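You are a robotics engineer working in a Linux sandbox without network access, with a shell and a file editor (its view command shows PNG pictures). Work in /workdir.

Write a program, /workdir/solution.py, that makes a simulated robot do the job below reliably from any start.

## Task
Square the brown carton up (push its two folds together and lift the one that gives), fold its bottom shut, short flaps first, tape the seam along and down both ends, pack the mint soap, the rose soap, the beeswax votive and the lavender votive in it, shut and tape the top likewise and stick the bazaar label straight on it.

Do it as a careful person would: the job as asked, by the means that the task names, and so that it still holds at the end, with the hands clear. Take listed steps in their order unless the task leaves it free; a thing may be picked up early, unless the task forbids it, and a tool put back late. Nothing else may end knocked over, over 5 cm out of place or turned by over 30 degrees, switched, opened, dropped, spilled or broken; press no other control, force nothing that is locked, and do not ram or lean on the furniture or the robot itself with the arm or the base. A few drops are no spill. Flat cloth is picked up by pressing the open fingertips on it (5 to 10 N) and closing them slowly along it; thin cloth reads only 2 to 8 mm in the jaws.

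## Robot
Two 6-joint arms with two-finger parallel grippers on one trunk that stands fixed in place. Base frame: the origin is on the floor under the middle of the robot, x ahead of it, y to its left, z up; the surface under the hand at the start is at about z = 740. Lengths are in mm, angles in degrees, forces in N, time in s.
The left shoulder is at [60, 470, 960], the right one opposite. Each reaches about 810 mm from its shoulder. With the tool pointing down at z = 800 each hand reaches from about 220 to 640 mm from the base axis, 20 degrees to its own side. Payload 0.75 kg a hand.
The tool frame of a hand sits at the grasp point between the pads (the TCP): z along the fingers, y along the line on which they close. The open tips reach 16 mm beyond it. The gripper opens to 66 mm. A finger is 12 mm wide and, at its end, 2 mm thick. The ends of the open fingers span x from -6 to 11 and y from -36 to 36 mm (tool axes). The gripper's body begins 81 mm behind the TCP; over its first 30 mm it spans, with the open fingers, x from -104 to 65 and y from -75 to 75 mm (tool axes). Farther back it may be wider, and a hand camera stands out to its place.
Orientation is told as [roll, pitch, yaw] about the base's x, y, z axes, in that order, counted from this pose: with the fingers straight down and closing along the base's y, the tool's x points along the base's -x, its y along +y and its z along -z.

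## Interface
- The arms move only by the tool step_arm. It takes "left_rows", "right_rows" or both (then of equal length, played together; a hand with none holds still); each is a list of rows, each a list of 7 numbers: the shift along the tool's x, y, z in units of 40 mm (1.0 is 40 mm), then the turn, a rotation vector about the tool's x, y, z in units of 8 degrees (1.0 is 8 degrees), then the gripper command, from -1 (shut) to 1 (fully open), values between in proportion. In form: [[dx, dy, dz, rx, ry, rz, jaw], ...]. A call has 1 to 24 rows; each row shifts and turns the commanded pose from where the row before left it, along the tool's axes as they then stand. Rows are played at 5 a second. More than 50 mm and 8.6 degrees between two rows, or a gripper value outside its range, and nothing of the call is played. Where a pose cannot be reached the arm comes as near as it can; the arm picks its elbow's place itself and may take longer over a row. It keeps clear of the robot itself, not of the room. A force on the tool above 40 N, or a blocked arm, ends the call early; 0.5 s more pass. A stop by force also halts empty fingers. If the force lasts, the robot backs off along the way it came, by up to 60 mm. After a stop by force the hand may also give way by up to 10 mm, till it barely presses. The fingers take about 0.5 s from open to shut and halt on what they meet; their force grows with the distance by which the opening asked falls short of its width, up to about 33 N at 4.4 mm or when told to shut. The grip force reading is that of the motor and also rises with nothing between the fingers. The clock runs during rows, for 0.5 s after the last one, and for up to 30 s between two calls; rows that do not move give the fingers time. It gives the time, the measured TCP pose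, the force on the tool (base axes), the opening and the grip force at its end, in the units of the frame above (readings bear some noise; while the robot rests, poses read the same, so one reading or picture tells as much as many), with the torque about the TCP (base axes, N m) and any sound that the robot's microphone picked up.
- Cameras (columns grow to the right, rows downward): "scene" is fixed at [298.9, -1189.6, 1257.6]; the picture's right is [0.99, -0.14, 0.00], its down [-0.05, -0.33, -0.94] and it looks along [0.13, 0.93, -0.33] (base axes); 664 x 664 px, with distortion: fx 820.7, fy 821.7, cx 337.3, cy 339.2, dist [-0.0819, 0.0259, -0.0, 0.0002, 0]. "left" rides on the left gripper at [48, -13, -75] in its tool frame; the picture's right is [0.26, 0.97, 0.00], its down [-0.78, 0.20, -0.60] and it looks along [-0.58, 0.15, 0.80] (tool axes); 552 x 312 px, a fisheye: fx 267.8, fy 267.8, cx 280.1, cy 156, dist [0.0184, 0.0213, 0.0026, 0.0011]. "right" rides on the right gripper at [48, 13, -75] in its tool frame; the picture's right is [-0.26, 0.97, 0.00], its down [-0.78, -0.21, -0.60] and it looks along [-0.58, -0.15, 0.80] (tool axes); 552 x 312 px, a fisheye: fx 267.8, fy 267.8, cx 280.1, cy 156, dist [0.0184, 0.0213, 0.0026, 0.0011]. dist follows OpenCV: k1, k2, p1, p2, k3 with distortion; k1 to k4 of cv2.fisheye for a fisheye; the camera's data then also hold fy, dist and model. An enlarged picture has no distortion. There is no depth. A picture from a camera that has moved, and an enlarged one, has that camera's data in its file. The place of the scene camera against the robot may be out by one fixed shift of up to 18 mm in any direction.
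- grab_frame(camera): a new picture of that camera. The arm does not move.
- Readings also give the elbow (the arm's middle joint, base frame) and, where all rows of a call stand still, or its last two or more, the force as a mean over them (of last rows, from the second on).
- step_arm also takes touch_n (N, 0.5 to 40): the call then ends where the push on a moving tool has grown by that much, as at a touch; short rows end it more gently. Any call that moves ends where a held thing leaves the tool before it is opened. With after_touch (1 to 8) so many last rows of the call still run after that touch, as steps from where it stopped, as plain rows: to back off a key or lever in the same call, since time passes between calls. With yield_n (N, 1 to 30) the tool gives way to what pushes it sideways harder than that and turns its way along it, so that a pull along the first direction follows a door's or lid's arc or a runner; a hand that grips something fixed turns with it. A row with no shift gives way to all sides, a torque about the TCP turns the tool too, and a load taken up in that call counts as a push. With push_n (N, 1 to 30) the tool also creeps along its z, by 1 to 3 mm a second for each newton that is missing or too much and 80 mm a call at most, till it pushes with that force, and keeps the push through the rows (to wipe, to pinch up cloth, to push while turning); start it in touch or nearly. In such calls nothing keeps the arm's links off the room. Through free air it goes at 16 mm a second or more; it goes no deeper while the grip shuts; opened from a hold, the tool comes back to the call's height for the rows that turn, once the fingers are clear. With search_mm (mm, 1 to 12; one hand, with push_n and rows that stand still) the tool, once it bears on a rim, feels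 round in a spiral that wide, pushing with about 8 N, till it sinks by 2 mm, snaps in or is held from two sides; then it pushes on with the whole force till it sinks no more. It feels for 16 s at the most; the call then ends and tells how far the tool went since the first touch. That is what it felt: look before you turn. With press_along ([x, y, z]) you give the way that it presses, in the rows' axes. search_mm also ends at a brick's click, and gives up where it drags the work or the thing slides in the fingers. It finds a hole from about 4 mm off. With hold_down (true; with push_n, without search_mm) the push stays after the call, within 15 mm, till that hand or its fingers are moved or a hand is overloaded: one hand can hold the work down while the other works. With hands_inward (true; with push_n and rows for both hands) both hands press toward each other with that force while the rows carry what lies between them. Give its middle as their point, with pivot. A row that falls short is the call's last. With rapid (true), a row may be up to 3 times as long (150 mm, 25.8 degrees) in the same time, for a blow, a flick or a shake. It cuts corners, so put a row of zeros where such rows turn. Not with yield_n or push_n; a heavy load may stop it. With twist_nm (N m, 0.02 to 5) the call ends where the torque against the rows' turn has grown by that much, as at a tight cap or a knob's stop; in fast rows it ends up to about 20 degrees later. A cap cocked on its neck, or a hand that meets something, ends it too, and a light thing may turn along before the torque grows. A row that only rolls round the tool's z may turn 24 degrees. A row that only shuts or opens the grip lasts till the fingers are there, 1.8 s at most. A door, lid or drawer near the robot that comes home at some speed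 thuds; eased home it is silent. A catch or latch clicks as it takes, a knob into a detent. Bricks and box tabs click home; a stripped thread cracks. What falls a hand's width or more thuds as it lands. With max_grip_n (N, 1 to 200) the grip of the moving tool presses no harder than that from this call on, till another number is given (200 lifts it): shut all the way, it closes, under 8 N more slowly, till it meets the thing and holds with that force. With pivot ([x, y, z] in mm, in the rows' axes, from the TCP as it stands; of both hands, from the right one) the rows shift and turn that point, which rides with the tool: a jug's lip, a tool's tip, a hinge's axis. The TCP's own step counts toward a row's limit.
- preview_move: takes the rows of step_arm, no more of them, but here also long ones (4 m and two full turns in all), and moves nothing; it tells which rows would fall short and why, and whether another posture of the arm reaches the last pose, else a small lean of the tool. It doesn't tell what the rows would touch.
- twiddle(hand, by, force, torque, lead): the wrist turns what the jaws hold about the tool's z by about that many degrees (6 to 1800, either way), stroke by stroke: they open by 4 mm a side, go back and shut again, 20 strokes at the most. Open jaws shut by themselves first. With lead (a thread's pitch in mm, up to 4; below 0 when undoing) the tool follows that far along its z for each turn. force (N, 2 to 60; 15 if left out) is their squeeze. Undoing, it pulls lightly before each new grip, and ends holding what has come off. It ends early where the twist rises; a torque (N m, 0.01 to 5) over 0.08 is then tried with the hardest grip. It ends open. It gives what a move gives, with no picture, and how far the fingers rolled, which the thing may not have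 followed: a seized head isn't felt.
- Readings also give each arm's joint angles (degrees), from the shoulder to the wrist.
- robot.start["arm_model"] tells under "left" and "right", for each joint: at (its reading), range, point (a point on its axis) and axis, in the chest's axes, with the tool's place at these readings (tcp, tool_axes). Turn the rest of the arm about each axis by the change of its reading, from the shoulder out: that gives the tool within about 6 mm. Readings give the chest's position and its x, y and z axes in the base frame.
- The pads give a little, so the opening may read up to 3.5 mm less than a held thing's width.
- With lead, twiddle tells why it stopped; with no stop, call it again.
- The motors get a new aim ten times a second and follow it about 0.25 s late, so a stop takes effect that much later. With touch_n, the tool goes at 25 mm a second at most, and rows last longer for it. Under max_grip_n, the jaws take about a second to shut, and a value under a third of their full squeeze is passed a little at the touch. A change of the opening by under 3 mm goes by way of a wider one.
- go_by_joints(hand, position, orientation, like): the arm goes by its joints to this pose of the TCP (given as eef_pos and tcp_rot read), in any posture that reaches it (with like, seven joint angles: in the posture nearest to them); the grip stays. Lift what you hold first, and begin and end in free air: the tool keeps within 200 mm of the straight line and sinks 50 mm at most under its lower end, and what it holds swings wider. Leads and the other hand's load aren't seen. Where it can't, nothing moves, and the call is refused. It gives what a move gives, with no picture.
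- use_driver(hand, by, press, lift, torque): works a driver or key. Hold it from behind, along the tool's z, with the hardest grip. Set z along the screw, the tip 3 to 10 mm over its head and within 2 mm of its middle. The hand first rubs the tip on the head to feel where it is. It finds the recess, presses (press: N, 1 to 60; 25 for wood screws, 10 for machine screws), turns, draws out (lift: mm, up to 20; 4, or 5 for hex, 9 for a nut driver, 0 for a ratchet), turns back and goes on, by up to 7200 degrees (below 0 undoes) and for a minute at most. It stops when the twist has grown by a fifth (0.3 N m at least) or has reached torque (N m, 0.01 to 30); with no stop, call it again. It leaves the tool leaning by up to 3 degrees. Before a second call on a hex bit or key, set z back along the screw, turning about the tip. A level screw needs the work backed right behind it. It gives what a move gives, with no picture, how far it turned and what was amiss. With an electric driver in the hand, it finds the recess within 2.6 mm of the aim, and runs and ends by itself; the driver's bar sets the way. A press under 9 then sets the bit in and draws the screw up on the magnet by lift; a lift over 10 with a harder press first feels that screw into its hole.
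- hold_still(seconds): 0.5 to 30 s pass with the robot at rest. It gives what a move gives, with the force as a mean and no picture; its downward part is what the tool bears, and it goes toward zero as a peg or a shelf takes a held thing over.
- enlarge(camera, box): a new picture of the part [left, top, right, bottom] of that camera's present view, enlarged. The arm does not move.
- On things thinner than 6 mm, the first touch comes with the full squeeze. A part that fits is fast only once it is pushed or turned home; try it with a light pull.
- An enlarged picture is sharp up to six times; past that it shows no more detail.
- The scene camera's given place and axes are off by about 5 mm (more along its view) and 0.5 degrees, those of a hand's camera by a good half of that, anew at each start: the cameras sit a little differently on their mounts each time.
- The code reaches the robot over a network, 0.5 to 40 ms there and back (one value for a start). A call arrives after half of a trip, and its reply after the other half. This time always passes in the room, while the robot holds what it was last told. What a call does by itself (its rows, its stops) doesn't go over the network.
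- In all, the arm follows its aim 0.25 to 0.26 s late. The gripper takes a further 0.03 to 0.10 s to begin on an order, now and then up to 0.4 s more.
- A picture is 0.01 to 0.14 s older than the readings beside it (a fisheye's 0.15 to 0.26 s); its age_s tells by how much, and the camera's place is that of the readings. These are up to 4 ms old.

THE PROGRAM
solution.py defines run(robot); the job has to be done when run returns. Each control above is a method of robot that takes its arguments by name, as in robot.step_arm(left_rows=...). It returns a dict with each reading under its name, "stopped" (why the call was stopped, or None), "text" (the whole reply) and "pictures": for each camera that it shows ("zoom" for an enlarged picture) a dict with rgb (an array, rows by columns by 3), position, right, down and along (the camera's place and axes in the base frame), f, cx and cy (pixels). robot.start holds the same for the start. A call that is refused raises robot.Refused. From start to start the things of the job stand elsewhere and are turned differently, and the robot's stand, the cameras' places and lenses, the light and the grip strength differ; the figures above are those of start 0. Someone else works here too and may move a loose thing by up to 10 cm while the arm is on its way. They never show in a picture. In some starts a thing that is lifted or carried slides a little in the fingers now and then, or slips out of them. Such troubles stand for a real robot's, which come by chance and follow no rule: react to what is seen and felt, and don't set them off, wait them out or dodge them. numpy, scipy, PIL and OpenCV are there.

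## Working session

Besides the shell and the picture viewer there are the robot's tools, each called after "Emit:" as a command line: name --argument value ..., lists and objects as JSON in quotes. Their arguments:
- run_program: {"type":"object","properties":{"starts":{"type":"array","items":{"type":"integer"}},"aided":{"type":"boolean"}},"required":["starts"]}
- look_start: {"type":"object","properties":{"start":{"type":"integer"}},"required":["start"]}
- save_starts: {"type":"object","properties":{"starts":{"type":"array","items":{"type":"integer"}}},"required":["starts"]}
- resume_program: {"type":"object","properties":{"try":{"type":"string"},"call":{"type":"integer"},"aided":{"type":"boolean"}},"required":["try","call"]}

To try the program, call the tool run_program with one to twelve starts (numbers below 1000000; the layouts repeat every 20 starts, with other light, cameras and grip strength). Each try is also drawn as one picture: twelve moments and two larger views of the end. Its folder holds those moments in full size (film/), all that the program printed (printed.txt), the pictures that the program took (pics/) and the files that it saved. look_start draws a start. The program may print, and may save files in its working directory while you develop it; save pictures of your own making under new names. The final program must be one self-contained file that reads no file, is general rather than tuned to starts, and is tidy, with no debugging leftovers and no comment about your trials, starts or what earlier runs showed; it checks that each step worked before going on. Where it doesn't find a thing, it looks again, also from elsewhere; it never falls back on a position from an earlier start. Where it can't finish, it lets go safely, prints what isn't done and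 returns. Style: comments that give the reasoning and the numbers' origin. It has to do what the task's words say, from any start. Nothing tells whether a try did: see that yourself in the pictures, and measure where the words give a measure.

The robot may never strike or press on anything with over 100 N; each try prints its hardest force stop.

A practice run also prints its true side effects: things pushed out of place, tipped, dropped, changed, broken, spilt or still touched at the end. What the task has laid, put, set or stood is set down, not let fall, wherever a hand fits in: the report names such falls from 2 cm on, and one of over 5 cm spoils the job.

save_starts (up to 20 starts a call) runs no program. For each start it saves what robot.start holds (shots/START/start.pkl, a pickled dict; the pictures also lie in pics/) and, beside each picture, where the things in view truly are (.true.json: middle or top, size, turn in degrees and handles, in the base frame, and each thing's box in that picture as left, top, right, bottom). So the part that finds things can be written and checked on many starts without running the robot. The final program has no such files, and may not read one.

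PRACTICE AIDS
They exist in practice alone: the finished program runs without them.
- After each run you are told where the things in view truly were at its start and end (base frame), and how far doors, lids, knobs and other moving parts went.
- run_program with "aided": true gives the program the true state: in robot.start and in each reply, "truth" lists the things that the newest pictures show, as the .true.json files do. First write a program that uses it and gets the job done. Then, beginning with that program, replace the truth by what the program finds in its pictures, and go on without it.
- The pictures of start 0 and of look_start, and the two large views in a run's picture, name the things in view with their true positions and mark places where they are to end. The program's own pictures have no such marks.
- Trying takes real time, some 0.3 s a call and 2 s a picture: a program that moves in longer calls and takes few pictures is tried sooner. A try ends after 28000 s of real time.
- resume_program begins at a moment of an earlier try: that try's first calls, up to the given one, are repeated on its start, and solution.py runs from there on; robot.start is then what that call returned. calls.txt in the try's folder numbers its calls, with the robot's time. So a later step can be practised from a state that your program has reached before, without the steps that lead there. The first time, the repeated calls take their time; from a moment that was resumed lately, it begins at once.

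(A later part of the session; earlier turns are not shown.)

```bash
cd /workdir && cat fin/12*.py; cat dev.py; cat all.py; cat mk.sh; cat dry.py | head -120
```

```text
# ---------------------------------------------------------------- the label

LABEL_Z, LABEL_LONG, LABEL_LEAN = 815.0, 114.0, 70.0
LABEL_ASIDE = 25.0      # the leaflet shows it lengthwise, a little to one side of the seam
LABEL_BITE = 16.0       # how far over its edge the fingertips go


def peeling(place, R):
    """The way to pinch the label's free edge and to peel it up and back off its feeder."""
    d = heading(place[2])
    edge = level(place, LABEL_Z) - d * LABEL_LONG / 2
    marks = (-50, 40), (-15, 0), (LABEL_BITE, 0), (6, 15), (-20, 60), (-55, 165)
    return [tip_row(edge + d * along + Z * up, R) for along, up in marks]


def label_box(x):
    """The label by its middle, its azimuth and the angle at which it hangs."""
    return [Box(x[:3], turn(Z, x[3]) @ turn(Y, x[4]), vec(LABEL_LONG, 76, 0.6) / 2)]


class Labeller(Packer):
    """The left hand lays the label on; the right one rubs it down."""

    def __init__(self, robot):
        super().__init__(robot)
        self.pinch = None      # once the label is peeled: the tool's axes against it, the posture for laying it, and where it was

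    def on_top(self, along, up):
        return self.carton.top + self.carton.R @ vec(along, -LABEL_ASIDE, up)

    def laying(self, R):
        """The label hangs down by 35 degrees, so its far end lands first, and the rest is rolled on."""
        return [tip_row(self.on_top(along, up), turn(Z, self.carton.yaw + 180) @ R)
                for along, up in ((30, 150), (30, 60), (37, 35), (43, 12), (70, 16), (95, 55))]

    def peeling_plan(self):
        """(plan, the tool's axes against the label, the posture for laying it); a far label is pinched at a slant."""
        place, found = self.places["label"], []
        for roll, side in product((90, -90), range(-40, 41, 10)):
            R = aim(0, LABEL_LEAN, roll) @ turn(Y, side)
            peel = self.choose("left", [(peeling(place, turn(Z, place[2]) @ R), 0)], 36, ("label",), 12)
            lay = self.choose("left", [(self.laying(R), 0)], 16, ("carton flap",), 12)
            if peel and lay:      # the less the hand turns between the two, the less the label swings
                found.append((min(peel.worth, lay.worth) - abs(side) / 4 - norm(peel.qs[-1] - lay.qs[0]) / 10, peel, R, lay.qs[0]))
        if not found:
            raise Trouble("the left hand does not reach the label")
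        return max(found, key=lambda each: each[0])[1:]

    def peel_label(self):
        self.park("right")
        for _ in range(3):
            self.find("label")
            peel, R, like = self.peeling_plan()
            self.go("left", peel.way[0]._replace(jaw=36), peel.qs[0])
            # From here it shows nearly edge on: enough to tell that it is still there, not to measure it.
            place = self.places["label"]
            middle = np.stack(np.meshgrid((-35, -15, 5, 25), (-24, -8, 8, 24)), -1) @ turn(Z, place[2]).T[:2]
            if (self.look("left").sample("white", middle + level(place, LABEL_Z)) < 0.3).mean() > 0.2:
                continue
            self.move("left", peel.way[1])
            self.settle("left")
            self.move("left", peel.way[2], Row(jaw=SHUT), STAY, STAY, STAY, max_grip_n=200)
            self.move("left", *peel.way[3:], speed=40)
            self.left.load = np.array([[*(Z * 16 + R.T @ vec(cosd(35), 0, -sind(35)) * far), 45] for far in (25, 55, 85)])
            self.pinch = R, like, self.places.pop("label")
            return
        raise Trouble("the label could not be taken")

    def see_label(self, middle, hang):
        """How far the label at about that place is turned against the seam; None if it is not there."""
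        for slant in (25, 10):
            view = self.look_at("right", middle, 280, self.carton.yaw, slant)
            found = fit(lambda x: [(view, "white", label_box(x), ())], np.r_[middle, self.carton.yaw + 180, hang],
                        (12, 12, 2 + hang / 5, 8, 1 + hang / 3), (24, 16, 10, 6, 4, 3))
            if sound(found):
                return found.x[3] - self.carton.yaw - 180
        return None

    def rubbing_plan(self):
        options = [([tip_row(self.on_top(along, up), aim(self.carton.yaw + yaw, lean, roll), 44)
                     for along, up in ((-12, 70), (-12, 0), (-52, 0))], -abs(yaw) / 3)
                   for yaw, lean, roll in product((0, -15, -30), (15, 25, 35), (0, 180))]
        return self.choose("right", options, 44, ("carton",), other=self.other("right"))

    def lay_label(self):
        """Lays the label on the carton, and lets go of it while the right hand holds it down."""
        for _ in range(3):
            if self.pinch is None:
                self.peel_label()
            R, like, feeder = self.pinch
            self.see_carton()
            self.park("right")
            self.go("left", self.laying(R)[0], like, 120)
            askew = self.see_label(self.on_top(-5, 129), 35)
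            if askew is not None:
                break
            self.left.load, self.pinch = NO_LOAD, None
            self.note("label", feeder)
        else:
            raise Trouble("the label does not come off its feeder")
        way = self.laying(turn(Z, -askew) @ R)
        self.move("left", *way[:2], speed=50)
        self.settle("left")
        self.move("left", *way[2:4], speed=40)
        self.left.load = NO_LOAD
        above, down, _ = self.begin(self.rubbing_plan(), "hold the label down")
        self.move("right", Row(down.p + Z * 12), down, Row(push=-Z * 7), STAY, speed=50)
        # The lower finger is glued to the label, and comes off only while that is held down.
        self.move("left", Row(jaw=16), STAY, STAY, *way[4:], speed=30)
        self.park("left")
        self.move("right", Row(push=NIL), above)

    def rub_label(self):
        above, down, _ = self.begin(self.rubbing_plan(), "rub the label down")
        for end in (64, -42):
            far = down.p + self.carton.R[:, 0] * end
            self.move("right", Row(down.p + Z * 10), down, Row(push=-Z * 6), Row(far), STAY, Row(push=NIL), Row(far + Z * 30), speed=40)
        self.move("right", above)
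        askew = self.see_label(self.on_top(0, 1), 0)
        if askew is None or abs(askew) > 10:
            raise Trouble("the label does not lie straight on the carton")


import pickle, base64, time, zlib
np.set_printoptions(suppress=True, linewidth=200, precision=1)
LOG = open('log.txt', 'w'); REC = open('rec.pkl', 'wb'); VIEWS = open('views.pkl', 'wb')
def log(*a): print(*a, file=LOG, flush=True)
Base = [c for c in list(globals().values()) if isinstance(c, type) and issubclass(c, Body)][-1]
class Dev(Base):
    def __init__(s, robot):
        s.n = 0; s.truth = {}; s.fresh = set(); s.stage = ''; s.t = 0
        for t in robot.start.get('truth') or []: s.truth[t['name']] = t
        super().__init__(robot)
    def call(s, name, **k):
        s.n += 1
        r = super().call(name, **k); s.t = r.get('t', s.t)
        pickle.dump((s.n, name, k, {a: x for a, x in r.items() if a not in ('pictures', 'arm_model', 'text')}), REC); REC.flush()
        if r.get('pictures'): s.fresh = set(t['name'] for t in r.get('truth') or [])
        for t in r.get('truth') or []: s.truth[t['name']] = t
        if set((r.get('heard') or 'rip').split(', ')) - {'rip'}: log(f'  [{s.n}] heard', r['heard'])
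        for a in r:
            if 'out of reach' in a: log(f'  [{s.n}] SHORT',a[:5],r[a][:90])
        if r.get('stopped'): log(f'  [{s.n}] STOP', r['stopped'][:80])
        if name == 'grab_frame' and k['camera'] != 'scene':
            h = k['camera']
            pickle.dump(dict(n=s.n, stage=s.stage, hand=h, pic=r['pictures'][h], truth=copy.deepcopy(s.truth), fresh=s.fresh,
                             arms={a.hand: (a.reading, a.opening, np.concatenate(a.errors)) for a in s.arms.values()}), VIEWS); VIEWS.flush()
        return r
    def fit_carton(s, *a):
        f = super().fit_carton(*a); log(f'   [{s.n}] see', f.x.round()[:8], round(f.share, 2), f.count); return f
    def begin(s, plan, what):
        if plan and (plan.gap < 3 or plan.worth < -16 or what.startswith('set')):
            z = plan.way[0].R[:, 2]; log(f'   [{s.n}] {plan.hand} {what}: gap {plan.gap:.0f} worth {plan.worth:.0f} az {azimuth(z):.0f} lean {np.degrees(np.arccos(-z[2])):.0f}')
        return super().begin(plan, what)
    def save(s, tag):
        """checkpoint for resume"""
        d = {k: v for k, v in s.__dict__.items() if k not in ('robot', 'arms', 'left', 'right', 'room', 'views')}
        plain = lambda v: ('Carton', v.__dict__) if isinstance(v, Carton) else ('Box', tuple(v)) if isinstance(v, Box) else ('Errors', tuple(v)) if isinstance(v, Errors) else ('Row', tuple(v)) if isinstance(v, Row) else ('', v)
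        state = ({k: plain(v) for k, v in d.items()}, {n: [plain(x) for x in bs] for n, bs in s.room.items()}, {h: {k: plain(v) for k, v in a.__dict__.items()} for h, a in s.arms.items()})
        open(f'ck_{s.n}_{tag}.txt', 'w').write(base64.b64encode(zlib.compress(pickle.dumps(state))).decode())
    def load(s, text):
        def full(kind, v):
            if kind == 'Carton': c = Carton.__new__(Carton); c.__dict__.update(v); return c
            return globals()[kind](*v) if kind else v
        d, room, arms = pickle.loads(zlib.decompress(base64.b64decode(text)))
        s.__dict__.update({k: full(*v) for k, v in d.items()}); s.room.clear(); s.room.update({n: [full(*x) for x in bs] for n, bs in room.items()})
        for h, a in s.arms.items(): a.__dict__.update({k: full(*v) for k, v in arms[h].items()}); a.read(s.robot.start)
    def snap(s, name, centre, half=230):
        if not hasattr(s, 'scene'): s.scene = {k: v for k, v in s.call('grab_frame', camera='scene')['pictures']['scene'].items() if k != 'rgb'}
        c = s.scene; d = centre - vec(*c['position']); d = vec(d @ c['right'], d @ c['down'], d @ c['along']); px = d[:2] / d[2] * c['f'] + vec(c['cx'], c['cy'])
        r = min(c['f'] * half / norm(d), 331); px = np.clip(px, r, 663 - r)
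        im = s.call('enlarge', camera='scene', box=[int(a) for a in (*(px - r), *(px + r))])['pictures']['zoom']['rgb']
        cv2.imwrite(f's{s.n:03d}_{name}.jpg', np.asarray(im)[..., ::-1])
    def tell(s, tag=''):
        T = s.truth; g = lambda n, k='now': T.get('brown carton ' + n, {}).get(k, np.nan)
        log(f'[{s.n}] t={s.t:.0f} {tag} | inside', np.array(g('inside', 'centre')), g('inside', 'yaw'), 'tilt', g('inside', 'tilt'), 'walls', [g(n + ' wall') for n in ('left', 'right', 'back')],
            'bottom', [g(n + ' bottom flap') for n in ('left', 'right', 'front', 'back')], 'top', [g(n + ' top flap') for n in ('left', 'right', 'front', 'back')])
def guarded(f):
    def run(robot):
        b = Dev(robot)
        if STATE: b.load(STATE)
        try: f(b)
        except Trouble as e: log(f'[{b.n}] TROUBLE', b.stage, e); b.snap('trouble', vec(420, -200, 820), 380)
        except KeyboardInterrupt as e: log(f'[{b.n}] CAP',b.stage,e); b.snap('cap', vec(420, -200, 820), 300)
        except Exception: import traceback; log(traceback.format_exc()[-900:])
    return run
def guninfo(b, tag=''):
    t = b.truth['red tape gun']; a = b.right; p, R = b.gun; f = getattr(b, 'gun_fit', None)
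    log(f'[{b.n}] gun', tag, 'fresh', 'red tape gun' in b.fresh, 'true in tool', a.axes.T @ (vec(*t['centre']) - a.at), 'fit', p, f and (f.x, round(f.share, 2), f.count), 'o', a.opening)
    log('     ', {k: v for k, v in t.items() if k not in ('name', 'box')})
def traced(name,fmt):
    f=getattr(Dev,name)
    def g(s,*a,**k):
        h=len(s.heard); r=f(s,*a,**k); log(f'    [{s.n}]',name,fmt(s,a,r),s.heard[h:].count('rip') if name!='lay_strip' else ''); return r
    setattr(Dev,name,g)
def unfolded(b,v):
    c=b.carton; s,u=np.meshgrid(np.arange(-200,200,.5),np.arange(-60,60,.5))
    P=c.top+np.clip(s,-113.4,113.4)[...,None]*c.R[:,0]+u[...,None]*c.R[:,1]-Z*np.maximum(np.abs(s)-113.4,0)[...,None]
    px=v.pixels(P).astype(np.float32); im=cv2.remap(v.rgb[...,::-1],px[...,0],px[...,1],cv2.INTER_CUBIC)
    for x in range(-180,201,20): cv2.putText(im,str(x),((x+200)*2-10,10),0,.3,(0,0,0))
    return im
@guarded
def run(b):
    steps=b.steps(); first=getattr(b,'done',0)
    for i,(what,step) in list(enumerate(steps))[first:]:
        def logged():
            try: step()
            except Trouble as e: log(f'[{b.n}] trouble in',what,':',e); raise
        b.stage=what
        if b.t>2700: raise KeyboardInterrupt('time')
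        try: b.attempt(logged)
        except (Trouble,KeyboardInterrupt) as e:
            if not (7<=i<=10 or i==12): raise
            log(f'[{b.n}] SKIP',what,e); b.snap('skip',b.carton.p+Z*20,250); b.let_go()
        b.done=i+1; b.__dict__.pop('gun_fit',None)
        if i in (3,6,11,12): b.tell(what)
        if 7<=i<=10:
            t=b.truth.get(what[9:],{}); c=b.carton; log(f'[{b.n}] t={b.t:.0f}',what,(vec(*t.get('centre',NIL))-c.p)@c.R,'yaw',round(wrap(t.get('yaw',0)-c.yaw)),'tilt',t.get('tilt'))
        if i in (4,10,12,14): b.snap(what[-6:].replace(' ',''),b.carton.p+Z*20,200)
        b.save(str(i))
    log(f'[{b.n}] t={b.t:.0f} DONE')
traced('is_taped',lambda s,a,r:r)
traced('press_wall',lambda s,a,r:r[3])
traced('steer',lambda s,a,r:round(s.aside))
traced('fit_gun',lambda s,a,r:(r.x.round(),round(r.share,2)))
traced('see_packed',lambda s,a,r:r)
traced('see_label',lambda s,a,r:(r,s.carton.yaw,s.carton.top,{k:v for k,v in s.truth.get('bazaar label',{}).items() if k in('centre','yaw','tilt')}))
for _n in ('bend','crease_short','carry','push_open','lay_strip','peel_label','take','pull_apart'):
    def _w(name):
        f=getattr(Dev,name)
        def g(s,*a,**k):
            s.count=getattr(s,'count',{}); key=(s.stage,name,a[:2] if name=='bend' else a[:1] if name=='take' else 0); s.count[key]=s.count.get(key,0)+1
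            if s.count[key]>dict(carry=5,lay_strip=3,crease_short=5,take=5).get(name,3): raise KeyboardInterrupt(name)
            log(f'  [{s.n}]',name,*[x for x in a if isinstance(x,(str,int,bool))]); return f(s,*a,**k)
        setattr(Dev,name,g)
    _w(_n)
_roll=Dev.roll
def _r(s,*m,**k):
    h=len(s.heard); w=_roll(s,*m,**k); s.tr=getattr(s,'tr',[])+[(s.n,m[-1],w.round(),s.right.opening,s.heard[h:].strip())]; pickle.dump(s.tr,open('tape.pkl','wb')); return w
Dev.roll=_r
_tc=tape_contrast
def tape_contrast(v,c):
    d=_tc(v,c); log('    contrast',v.hand,*[f'{np.nanmin(x)*100:.0f}/{np.isnan(x).sum()}' if np.isfinite(x).any() else '-' for x in (d[:15],d[15:86],d[86:])]); return d
#!/bin/bash
# mk.sh exp.py [checkpoint file]
(cat fin/*.py dev.py; echo "STATE = '$([ -n "$2" ] && cat $2)'"; cat $1) > solution.py; python3 -m py_compile solution.py && echo ok $2
"""kinematic dry run of the plans: python3 dry.py layouts..."""
exec(open('/workdir/flib.py').read())
st=pickle.load(open('/workdir/shots/0/start.pkl','rb'))
class M: start=st
LAY=pickle.load(open('/workdir/layouts.pkl','rb'))
def tape_contrast(v,c): return np.ones(100)
class Dry(Job):
    rows=0; out=[]; width=46
    def play(s,rows,may_stop=False,**o):
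        for h,some in rows.items():
            a=s.arms[h]; st=a.steps(some); a.played(st,a.encode(st)[1],None,False); a.at,a.axes,a.joints=a.p,a.R,a.q; a.opening=max(a.jaw,s.width if a.jaw<1 else 0)
        s.rows+=len(some)+2.5
    def look(s,h):
        class W:
            def sample(s,*a): return np.ones((4,4))
        return W()
    def refit(s,n,v): s.note(n,s.places[n]); return True
    def feel(s,*a,**k): return True
    def fit_carton(s,views,make,guesses,spread): return Fit(guesses[0],1,100,np.zeros(12))
    def see_label(s,m,h): s.look_at('right',m,280,s.carton.yaw,25); return 0
    def see_packed(s,n,p): s.note(n,np.r_[p,FLOOR]); return True
    def push_open(s,l,r,u,k): s.move('left',*l.way); s.move('right',*r.way,Row(r.way[-1].p+Z*100))
    def take_gun(s): s.width=22; super().take_gun(); s.width=46
    def lay_strip(s): super().lay_strip(); s.width=46; s.n_strips+=1
    n_strips=0
    def fit_gun(s): return Fit(vec(*GRIP,53,0,0),1,50,0)
    def is_taped(s):
        if s.n_strips==0: return False
        r=super().is_taped(); s.n_strips=0; return r
    def see_gun_in_hand(s):
        p,R=s.gun; s.right.load=np.column_stack([p+GUN_BALLS[:,:3]@R.T,GUN_BALLS[:,3]]); return True
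    def roll(s,*m,**k):
        s.width=24 if m[-1][:2]==(90,-9) else 22; r=super().roll(*m,**k); return r+X*20*(m[-1][:2]==(-122,9))-Z*9*(m[-1][0]==124)
    def why(s,plan):
        g=s.room.gaps(plan.hand,plan.qs,s.arms[plan.hand].balls(plan.way[-1].jaw or 0),s.other(plan.hand)); z=plan.way[0].R
        return f' az{azimuth(z[:,2]):.0f} lean{np.degrees(np.arccos(-z[2,2])):.0f} x{z[2,0]:.1f} '+' '.join(f'{n[-7:]}={v.min():.0f}@{v.argmin()}/{len(v)}' for n,v in g.items() if v.min()<8)
    def begin(s,plan,what):
        if plan and (plan.gap<4 or plan.worth<-5 or V): s.out.append(f'{plan.hand[0]}:{what}:{plan.gap:.0f}/{plan.worth:.0f}'+(s.why(plan) if V else ''))
        if what.startswith('set the') and 'carton wall 0' not in s.room or what.startswith('set') and plan and plan.way[0].p[2]<900: s.out.append('MOVE '+what[8:12])
        return super().begin(plan,what)
def setup(n):
    b=Dry(M); P,b.edges=LAY[n]; b.out=[]
    for k in P: b.note(k,P[k])
    for h in SIDE: a=b.arms[h]; a.q=a.posture(PARK[h].p,PARK[h].R,a.q); a.at,a.axes=a.p,a.R=a.pose(a.q); a.joints=a.q
    return b
V=os.environ.get('V')
if __name__=='__main__':
  for n in map(int,sys.argv[1:]):
    b=setup(n); t0=time.time()
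    try:
        for what,step in b.steps()[1:]:
            t=time.time(); step()
            if time.time()-t>25: b.out.append(f'[{what} {time.time()-t:.0f}s]')
    except Trouble as e: b.out.append(f'TROUBLE {what}: {e}')
    print(n,f'{time.time()-t0:.0f}s sim {b.rows/5:.0f}',' | '.join(b.out),flush=True)
```

```bash
cd /tmp && cat st.py d4.py g15.py g16.py; cat /workdir/ed.py
```

```text
import sys; sys.path.insert(0,'/workdir')
from flib import *
import base64,zlib
def state(run,n,views=True):
    """Job with the state of checkpoint <= n"""
    n0,ck=max((int(os.path.basename(p).split('_')[1]),p) for p in glob.glob(f'/workdir/runs/{run}/ck_*') if int(os.path.basename(p).split('_')[1])<=n)
    return load(open(ck).read(),next(r for i,nm,k,r in list(records(run))[n0-1::-1] if 'left_eef_pos' in r))
def load(text,start):
    class Rb: pass
    Rb.start=start; s=Job(Rb)
    def full(kind,v):
        if kind=='Carton': c=Carton.__new__(Carton); c.__dict__.update(v); return c
        return globals()[kind](*v) if kind else v
    d,room,arms=pickle.loads(zlib.decompress(base64.b64decode(text)))
    s.__dict__.update({k:full(*v) for k,v in d.items()}); s.room.clear(); s.room.update({n:[full(*x) for x in bs] for n,bs in room.items()})
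    for h,a in s.arms.items(): a.__dict__.update({k:full(*v) for k,v in arms[h].items()}); a.read(start)
    return s
import sys; sys.path.insert(0,'/tmp'); from d2 import *
for run in sys.argv[1:]:
    L=pickle.load(open(f'/workdir/runs/{run}/tape.pkl','rb')); tags={}
    for i,t in enumerate(L):
        m=t[1]; nx=L[i+1][1] if i+1<len(L) else None
        if tuple(m[:3])==(-122,-10,12): tags[t[0]]='w1'
        if tuple(m[:3])==(0,5,-15): tags[t[0]]='mid'
        if tuple(m[:3])==(92,6,-60): tags[t[0]]='end'
        if m[0]==122 and len(m)==4 and m[3]==-3: tags[t[0]]='f0'
        if m[0]==122 and len(m)==4 and nx and nx[0]==122 and nx[1]<m[1]-40: tags[t[0]]='fp'; tags[L[i+1][0]]='f1'
    tr={t[0]:t for t in L}; T={}; line=''
    for n,name,k,r in records(run):
        T.update({t['name']:t for t in r.get('truth') or []})
        if n in tags:
            tag=tags[n]; w,phi,yw,rl,c,tilt,az=row(T)
            if tag=='w1': line=f'{run[9:]}:{n} '
            line+=f'{tag} {w[0]:.0f},{w[1]:.0f},{w[2]:.0f} '+(f'p{phi:.0f} y{yw:.0f} r{rl:.0f} o{tr[n][3]:.1f} ' if tag[0]=='f' else '')+'| '
            if tag=='f1': print(line,tr[n][1][3],tr[n][4])
import sys; sys.path.insert(0,'/tmp'); from d2 import *
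import re as _re
for run in sys.argv[1:]:
    L=pickle.load(open(f'/workdir/runs/{run}/tape.pkl','rb')); tags={}
    for i,t in enumerate(L):
        m=t[1]; nx=L[i+1][1] if i+1<len(L) else None
        if m[0]==122 and len(m)==4 and m[3]==-3: tags[t[0]]='f0'
        if m[0]==122 and len(m)==4 and nx and nx[0]==122 and nx[1]<m[1]-40: tags[t[0]]='fp'; tags[L[i+1][0]]='f1'
    tr={t[0]:t for t in L}; T={}; line=''
    txt=open(f'/workdir/runs/{run}/log.txt').read()
    for n,name,k,r in records(run):
        T.update({t['name']:t for t in r.get('truth') or []})
        if n in tags:
            tag=tags[n]; w,phi,yw,rl,c,tilt,az=row(T)
            if tag=='f0': line=f'{run[1:3]}/{run[9:]}:{n} {"B" if r["right_eef_pos"][2]>995 else "T"} g{r["right_gripper_force"]:.0f} y{yw:.0f} o{tr[n][3]:.1f}|'; c0=c
            else: line+=f' u{w[1]:.0f} z{w[2]:.0f} p{phi:.0f} y{yw:.0f} o{tr[n][3]:.1f}|'
            if tag=='f1':
                m=_re.search(r'contrast left \S+ \S+ (\d+)',txt[txt.index(f'[{n-1}] press_wall'):])
                print(line,f'{tr[n][1][3]:.0f}','->',m and m[1])
import sys; sys.path.insert(0,'/tmp'); from d2 import *
import re as _re
for run in sys.argv[1:]:
    L=pickle.load(open(f'/workdir/runs/{run}/tape.pkl','rb')); tags={}
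    for i,t in enumerate(L):
        m=t[1]; nx=L[i+1][1] if i+1<len(L) else None
        if tuple(m[:3])==(-145,-52,15): tags[t[0]]='s'
        if tuple(m[:3])==(-122,-10,12): tags[t[0]]='w1'
        if tuple(m[:3])==(-96,5,5): tags[t[0]]='t0'
        if tuple(m[:3])==(0,5,-15): tags[t[0]]='mid'
        if tuple(m[:3])==(88,6,-60): tags[t[0]]='t1'
        if tuple(m[:3])==(92,6,-60): tags[t[0]]='end'
        if m[0]==122 and len(m)==4 and m[3]==-3: tags[t[0]]='f0'
        if m[0]==122 and len(m)==4 and nx and nx[0]==122 and nx[1]<m[1]-40: tags[t[0]]='fp'; tags[L[i+1][0]]='f1'
    txt=open(f'/workdir/runs/{run}/log.txt').read()
    fits=[(int(a),np.array(b.split(','),float)) for a,b in _re.findall(r'\[(\d+)\] fit_gun \(array\(\[([^\]]*)\]',txt)]
    T={}; k=0
    for n,name,kw,r,o in trace(run,0,9999):
        T.update({t['name']:t for t in r.get('truth') or []})
        if n in tags:
            tag=tags[n]; w,phi,yw,rl,c,tilt,az=row(T); gc,R=gunframe(T,heading(az)); A=o['right'][1]
            z=R.T@A[:,2]; dr=math.degrees(math.atan2(z[0],-z[2]))
            if tag=='s': line=f'{run[9:]}:{n} '; n0=n
            line+=f'{tag} d{dr:.0f} u{w[1]:.0f} y{yw:.0f} r{rl:.0f}|'
            if tag=='f1':
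                print(line,'fits',[int(f[3]) for a,f in fits if n0-3<=a<=n]); k+=1
                if k>=2: break
def sub(f,a,b,n=1):
    import glob
    f=glob.glob(f'/workdir/fin/{f}*.py')[0] if f[0].isdigit() else '/workdir/'+f
    s=open(f).read(); assert s.count(a)==n,(f,a,s.count(a)); open(f,'w').write(s.replace(a,b))
def between(f,a,b,new):
    import glob
    f=glob.glob(f'/workdir/fin/{f}*.py')[0] if f[0].isdigit() else '/workdir/'+f
    s=open(f).read(); assert s.count(a)==1,(f,a,s.count(a)); i=s.index(a); j=s.index(b,i+1) if b else len(s); open(f,'w').write(s[:i]+new+s[j:])
```

```bash
cd /tmp && cat d2.py | head -40; python3 g16.py 090_start{41,43,45,49,51,52,53,54,56,57} 2>&1 | tail -24; python3 g15.py 090_start{41,43,45,49,51,52,53,54,56,57} 2>&1 | tail -40
```

```text
import sys; sys.path.insert(0,'/workdir')
from flib import *
from scipy.optimize import least_squares
HP=vec(-92.0,-19.0,0)
def gunframe(T,e):
    g=T['red tape gun']; c=vec(*g['centre']); h=vec(*g['handles'][0])-c
    def fr(x):
        nose,back=e*sind(x[0])-Z*cosd(x[0]),-e*cosd(x[0])-Z*sind(x[0])
        return from_rotvec(Z*x[1]+e*x[2])@np.column_stack([nose,back,np.cross(nose,back)])
    def res(x):
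        R=fr(x); a=R[:,0]; zs=np.abs(R[2])@vec(153.5,62.5,29)
        return np.r_[(R@HP-h)/.5,wrap(azimuth(a)-g['yaw'])/(.4+.3/max(norm(a[:2]),.01)),(math.degrees(math.acos(abs(R[2,2])))-g['tilt'])/.35,x[1]/10]
    x=min((least_squares(res,[p,0,r]) for p in (10,-50) for r in (-2,2)),key=lambda f:f.cost).x
    return c,fr(x)
SG=-1
def row(T):
    W=T['brown carton']; y=W['yaw']+90; o=heading(y); o=o*np.sign(o@(vec(*W['centre'])-vec(400,-195,0))); I=dict(centre=vec(*W['centre'])-o*76.7,tilt=W['tilt'])
    e=heading(y)*np.sign(heading(y)@heading(133))
    if abs(e@heading(133))<.5: e=heading(y-90)*np.sign(heading(y-90)@heading(133))
    c,R=gunframe(T,e); top=vec(*I['centre'])+Z*52.4; B=np.column_stack([e,np.cross(Z,e),Z])
    w=(c+R@ROLLER-top)@B; a=R[:,0]@B; n=R[:,2]@B
    return w,math.degrees(math.atan2(a[0],-a[2])),math.degrees(math.asin(n[0])),math.degrees(math.asin(n[2])),vec(*I['centre']),I['tilt'],azimuth(e)
if __name__=='__main__':
  for arg in sys.argv[1:]:
    run,lo,hi,*st=arg.split(':'); tr={t[0]:t for t in pickle.load(open(f'/workdir/runs/{run}/tape.pkl','rb'))}; print('==',arg); c0=None; T={}
    for n,name,k,r in records(run):
        if int(lo)<=n<=int(hi) and n in tr and (not st or n%int(st[0])==0 or tr[n][4]):
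            T.update({t['name']:t for t in r['truth']}); w,phi,yw,rl,c,tilt,az=row(T); c0=c if c0 is None else c0
            print(n,','.join(f'{x:g}' for x in tr[n][1]),'read',tr[n][2].astype(int),'true',w.round().astype(int),f'phi{phi:.0f} yaw{yw:.0f} roll{rl:.0f} o{tr[n][3]:.1f} dc{(c-c0)@heading(az):.0f} t{tilt}',tr[n][4])
41:350 s d51 u-8 y0 r0|w1 d47 u7 y-20 r3|t0 d50 u-6 y3 r1|mid d50 u-9 y-1 r0|t1 d50 u-4 y-0 r2|end d45 u5 y4 r6|f0 d44 u-5 y8 r4|fp d42 u-5 y13 r3|f1 d41 u-2 y15 r3| fits [52, 47, 46, 43]
41:459 s d51 u-10 y1 r-0|w1 d50 u-6 y-5 r-0|t0 d50 u-5 y1 r-0|mid d50 u-1 y-1 r0|t1 d50 u1 y-1 r3|end d47 u7 y2 r5|f0 d48 u-6 y4 r3|fp d46 u-3 y9 r2|f1 d45 u-1 y10 r2| fits [51, 50, 49, 47]
43:408 s d42 u-10 y0 r1|w1 d39 u6 y-11 r4|t0 d39 u6 y0 r4|mid d39 u-5 y1 r4|t1 d39 u-2 y4 r3|end d38 u1 y6 r4|f0 d37 u-8 y9 r2|fp d34 u-5 y14 r2|f1 d33 u0 y17 r2| fits [44, 37, 41, 39]
43:879 s d42 u-6 y0 r1|w1 d42 u-5 y-6 r1|t0 d40 u2 y-1 r2|mid d41 u-4 y2 r2|t1 d41 u1 y3 r2|end d37 u12 y7 r5|f0 d36 u17 y9 r4|fp d30 u29 y18 r4|f1 d29 u33 y20 r4| fits [43, 42, 42, 38]
45:316 s d51 u-2 y-2 r0|w1 d51 u-9 y-7 r0|t0 d51 u-7 y3 r0|mid d51 u-1 y-1 r-0|t1 d51 u-2 y0 r1|end d51 u-7 y2 r-1|f0 d51 u6 y2 r0|fp d51 u5 y4 r-0|f1 d51 u4 y4 r-0| fits [52, 51, 51, 51]
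45:823 s d49 u-5 y-1 r-0|w1 d49 u-7 y-4 r-0|t0 d47 u1 y-0 r1|mid d47 u-2 y1 r1|t1 d48 u-4 y0 r1|end d47 u1 y2 r2|f0 d47 u-3 y4 r0|fp d46 u-3 y6 r1|f1 d46 u-3 y7 r0| fits [49, 48, 49, 47]
49:342 s d50 u-8 y1 r-0|w1 d50 u-5 y-7 r-0|t0 d50 u-7 y2 r-0|mid d49 u5 y-4 r0|t1 d49 u4 y-2 r3|end d48 u2 y-1 r3|f0 d48 u-2 y1 r2|fp d49 u-6 y4 r-0|f1 d49 u-7 y4 r0| fits [50, 50, 49, 48]
49:781 s d46 u1 y-2 r-0|w1 d45 u-5 y-7 r-0|t0 d43 u3 y-0 r2|mid d43 u-8 y-1 r2|t1 d43 u-6 y1 r3|end d41 u1 y3 r5|f0 d39 u-6 y7 r4|fp d32 u9 y19 r5|f1 d29 u18 y23 r5| fits [46, 41, 43, 41]
51:351 s d44 u-5 y-3 r0|w1 d40 u10 y-13 r4|t0 d39 u14 y-3 r5|mid d40 u-2 y2 r4|t1 d39 u2 y4 r4|end d39 u3 y5 r4|f0 d38 u-1 y7 r2|fp d37 u2 y12 r2|f1 d35 u6 y14 r2| fits [45, 41, 41, 40]
51:815 s d43 u-7 y2 r1|w1 d43 u-8 y-2 r1|t0 d41 u3 y0 r2|mid d41 u-6 y2 r2|t1 d41 u-1 y3 r3|end d40 u3 y4 r4|f0 d39 u-2 y6 r3|fp d32 u10 y17 r3|f1 d30 u17 y19 r4| fits [44, 43, 42, 40]
52:322 s d53 u-13 y3 r-0|w1 d52 u-10 y-2 r-0|t0 d51 u-6 y1 r-0|mid d51 u1 y-2 r-0|t1 d51 u3 y0 r2|end d49 u5 y2 r3|f0 d49 u-4 y4 r1|fp d51 u-11 y5 r-1|f1 d50 u-8 y6 r0| fits [52, 51, 50, 49]
52:784 s d53 u-13 y6 r-0|w1 d52 u-9 y-2 r-0|t0 d51 u-6 y2 r0|mid d51 u-3 y-0 r0|t1 d52 u-1 y-0 r1|end d46 u14 y5 r5|f0 d48 u-4 y6 r2|fp d47 u-3 y8 r2|f1 d46 u-3 y11 r0| fits [52, 51, 50, 47]
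53:332 s d51 u-4 y2 r1|w1 d51 u-3 y-5 r-0|t0 d51 u-4 y3 r-0|mid d51 u-2 y-1 r-0|t1 d50 u-1 y1 r1|end d51 u-3 y2 r-1|f0 d50 u-7 y3 r-0|fp d51 u-10 y4 r0|f1 d50 u-9 y5 r-0| fits [52, 51, 51, 50]
53:880 s d51 u-11 y1 r-0|w1 d51 u-9 y-5 r-0|t0 d48 u-4 y3 r2|mid d48 u-4 y-1 r2|t1 d49 u1 y1 r2|end d48 u5 y2 r4|f0 d48 u-3 y4 r1|fp d47 u-4 y7 r1|f1 d47 u-3 y9 r-1| fits [52, 48, 50, 48]
54:356 s d52 u-5 y-3 r-0|w1 d51 u-7 y-5 r-0|t0 d51 u-3 y-2 r-0|mid d51 u1 y-2 r0|t1 d51 u-0 y-1 r1|end d49 u3 y-0 r2|f0 d49 u-4 y3 r0|fp d51 u-10 y2 r-0|f1 d49 u-7 y4 r-0| fits [51, 51, 50, 47]
54:459 s d52 u-7 y0 r0|w1 d52 u-9 y-3 r0|t0 d51 u-4 y1 r0|mid d51 u-4 y0 r-0|t1 d52 u-3 y0 r1|end d50 u1 y1 r2|f0 d50 u-7 y3 r0|fp d52 u-12 y2 r0|f1 d51 u-10 y3 r0| fits [52, 52, 52, 48]
56:302 s d52 u-7 y-2 r0|w1 d51 u-8 y-7 r-0|t0 d52 u-1 y-1 r-0|mid d51 u-1 y0 r-0|t1 d52 u-3 y0 r1|end d51 u2 y1 r1|f0 d51 u-1 y3 r-0|fp d51 u-4 y4 r-0|f1 d51 u-3 y5 r-0| fits [52, 52, 53, 51]
56:796 s d53 u-12 y2 r-0|w1 d53 u-11 y-4 r0|t0 d51 u-5 y0 r1|mid d51 u-5 y-1 r1|t1 d52 u-3 y-0 r2|end d51 u4 y1 r2|f0 d51 u-6 y3 r-0|fp d51 u-10 y5 r0|f1 d51 u-7 y5 r-0| fits [53, 51, 54, 51]
57:329 s d51 u-5 y1 r1|w1 d50 u-4 y-8 r0|t0 d51 u-4 y3 r0|mid d51 u-1 y1 r0|t1 d51 u-2 y1 r2|end d48 u2 y3 r3|f0 d48 u-8 y5 r2|fp d48 u-11 y8 r1|f1 d47 u-7 y9 r1| fits [52, 51, 50, 48]
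57:949 s d51 u-6 y0 r0|w1 d51 u-8 y-3 r0|t0 d49 u2 y-2 r2|mid d49 u-3 y1 r2|t1 d48 u1 y2 r3|end d44 u15 y5 r6|f0 d43 u9 y9 r5|fp d37 u21 y20 r5|f1 d34 u28 y22 r6| fits [51, 49, 48, 43]
90/41:392 B g23 y8 o21.7| u-5 z-25 p-50 y13 o23.6| u-2 z-73 p-49 y15 o23.7| -10 -> 1
90/41:498 B g23 y4 o22.0| u-3 z-27 p-50 y9 o23.2| u-1 z-75 p-49 y10 o23.5| -10 -> 1
90/41:604 B g23 y6 o21.6| u-9 z-23 p-52 y6 o22.9| u-8 z-72 p-51 y6 o22.8| -8 -> 0
90/43:449 B g33 y9 o21.7| u-5 z-25 p-51 y14 o23.0| u0 z-73 p-49 y17 o23.1| -12 -> 66
90/43:922 T g33 y9 o21.9| u29 z-26 p-50 y18 o23.1| u33 z-70 p-50 y20 o22.9| -12 -> 2
90/43:1032 T g33 y4 o21.8| u8 z-23 p-51 y13 o23.1| u15 z-71 p-49 y16 o23.2| -12 -> 17
90/43:1139 T g33 y5 o21.8| u10 z-26 p-50 y15 o23.1| u19 z-76 p-48 y19 o23.5| -12 -> 17
90/45:357 B g33 y2 o21.9| u5 z-21 p-51 y4 o22.6| u4 z-70 p-51 y4 o22.6| -14 -> 67
90/45:862 T g33 y4 o21.8| u-3 z-22 p-52 y6 o23.0| u-3 z-73 p-51 y7 o23.0| -12 -> 50
90/49:381 B g33 y1 o21.8| u-6 z-26 p-49 y4 o23.2| u-7 z-72 p-49 y4 o23.2| -14 -> 66
90/49:821 T g32 y7 o21.7| u9 z-23 p-47 y19 o23.2| u18 z-68 p-48 y23 o23.3| -14 -> 17
90/49:930 T g33 y7 o21.4| u12 z-28 p-48 y18 o23.4| u19 z-73 p-48 y20 o23.6| -13 -> 12
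90/49:1039 T g33 y3 o21.6| u9 z-27 p-50 y14 o23.2| u19 z-76 p-49 y18 o23.7| -12 -> 14
90/51:391 B g33 y7 o21.8| u2 z-22 p-52 y12 o22.9| u6 z-72 p-50 y14 o22.9| -13 -> 67
90/51:856 T g33 y6 o21.5| u10 z-26 p-50 y17 o23.0| u17 z-76 p-49 y19 o23.1| -12 -> 9
90/51:969 T g33 y6 o21.6| u11 z-26 p-49 y18 o23.4| u20 z-72 p-48 y20 o23.5| -13 -> 8
90/51:1085 T g33 y6 o21.5| u9 z-27 p-49 y14 o23.4| u16 z-75 p-48 y18 o23.8| -13 -> 11
90/52:359 B g22 y4 o21.9| u-11 z-22 p-53 y5 o23.0| u-8 z-72 p-52 y6 o23.4| -10 -> 70
90/52:823 T g22 y6 o21.6| u-3 z-23 p-52 y8 o23.3| u-3 z-75 p-50 y11 o23.9| -12 -> None
90/52:939 T g22 y3 o22.0| u0 z-22 p-53 y6 o22.8| u-1 z-72 p-52 y7 o23.4| -8 -> None
90/52:1052 T g22 y3 o21.8| u3 z-24 p-52 y7 o23.6| u2 z-73 p-51 y7 o23.6| -9 -> None
90/53:371 B g28 y3 o21.7| u-10 z-23 p-51 y4 o22.8| u-9 z-72 p-51 y5 o22.8| -13 -> 70
90/53:920 T g28 y4 o22.0| u-4 z-26 p-51 y7 o23.1| u-3 z-76 p-50 y9 o23.1| -12 -> 65
90/54:391 B g22 y3 o21.8| u-10 z-21 p-52 y2 o22.9| u-7 z-71 p-51 y4 o23.0| -10 -> 1
90/54:497 B g22 y3 o21.9| u-12 z-23 p-53 y2 o22.9| u-10 z-72 p-53 y3 o23.0| -7 -> 2
90/54:600 B g22 y3 o22.0| u-14 z-23 p-53 y4 o22.9| u-9 z-71 p-52 y5 o23.0| -8 -> 2
90/56:343 B g32 y3 o21.7| u-4 z-26 p-51 y4 o22.8| u-3 z-73 p-50 y5 o22.8| -14 -> 71
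90/56:836 T g31 y3 o21.6| u-10 z-23 p-52 y5 o22.8| u-7 z-69 p-52 y5 o22.8| -14 -> 67
90/57:365 B g33 y5 o21.8| u-11 z-23 p-51 y8 o22.9| u-7 z-69 p-51 y9 o22.8| -13 -> 65
90/57:985 T g33 y9 o21.7| u21 z-25 p-51 y20 o22.8| u28 z-72 p-51 y22 o23.6| -14 -> 13
90/57:1104 T g33 y4 o21.6| u7 z-23 p-52 y10 o22.7| u18 z-71 p-51 y16 o23.2| -12 -> 13
90/57:1224 T g33 y7 o21.7| u14 z-22 p-51 y15 o23.0| u25 z-71 p-50 y19 o23.4| -10 -> 9
```

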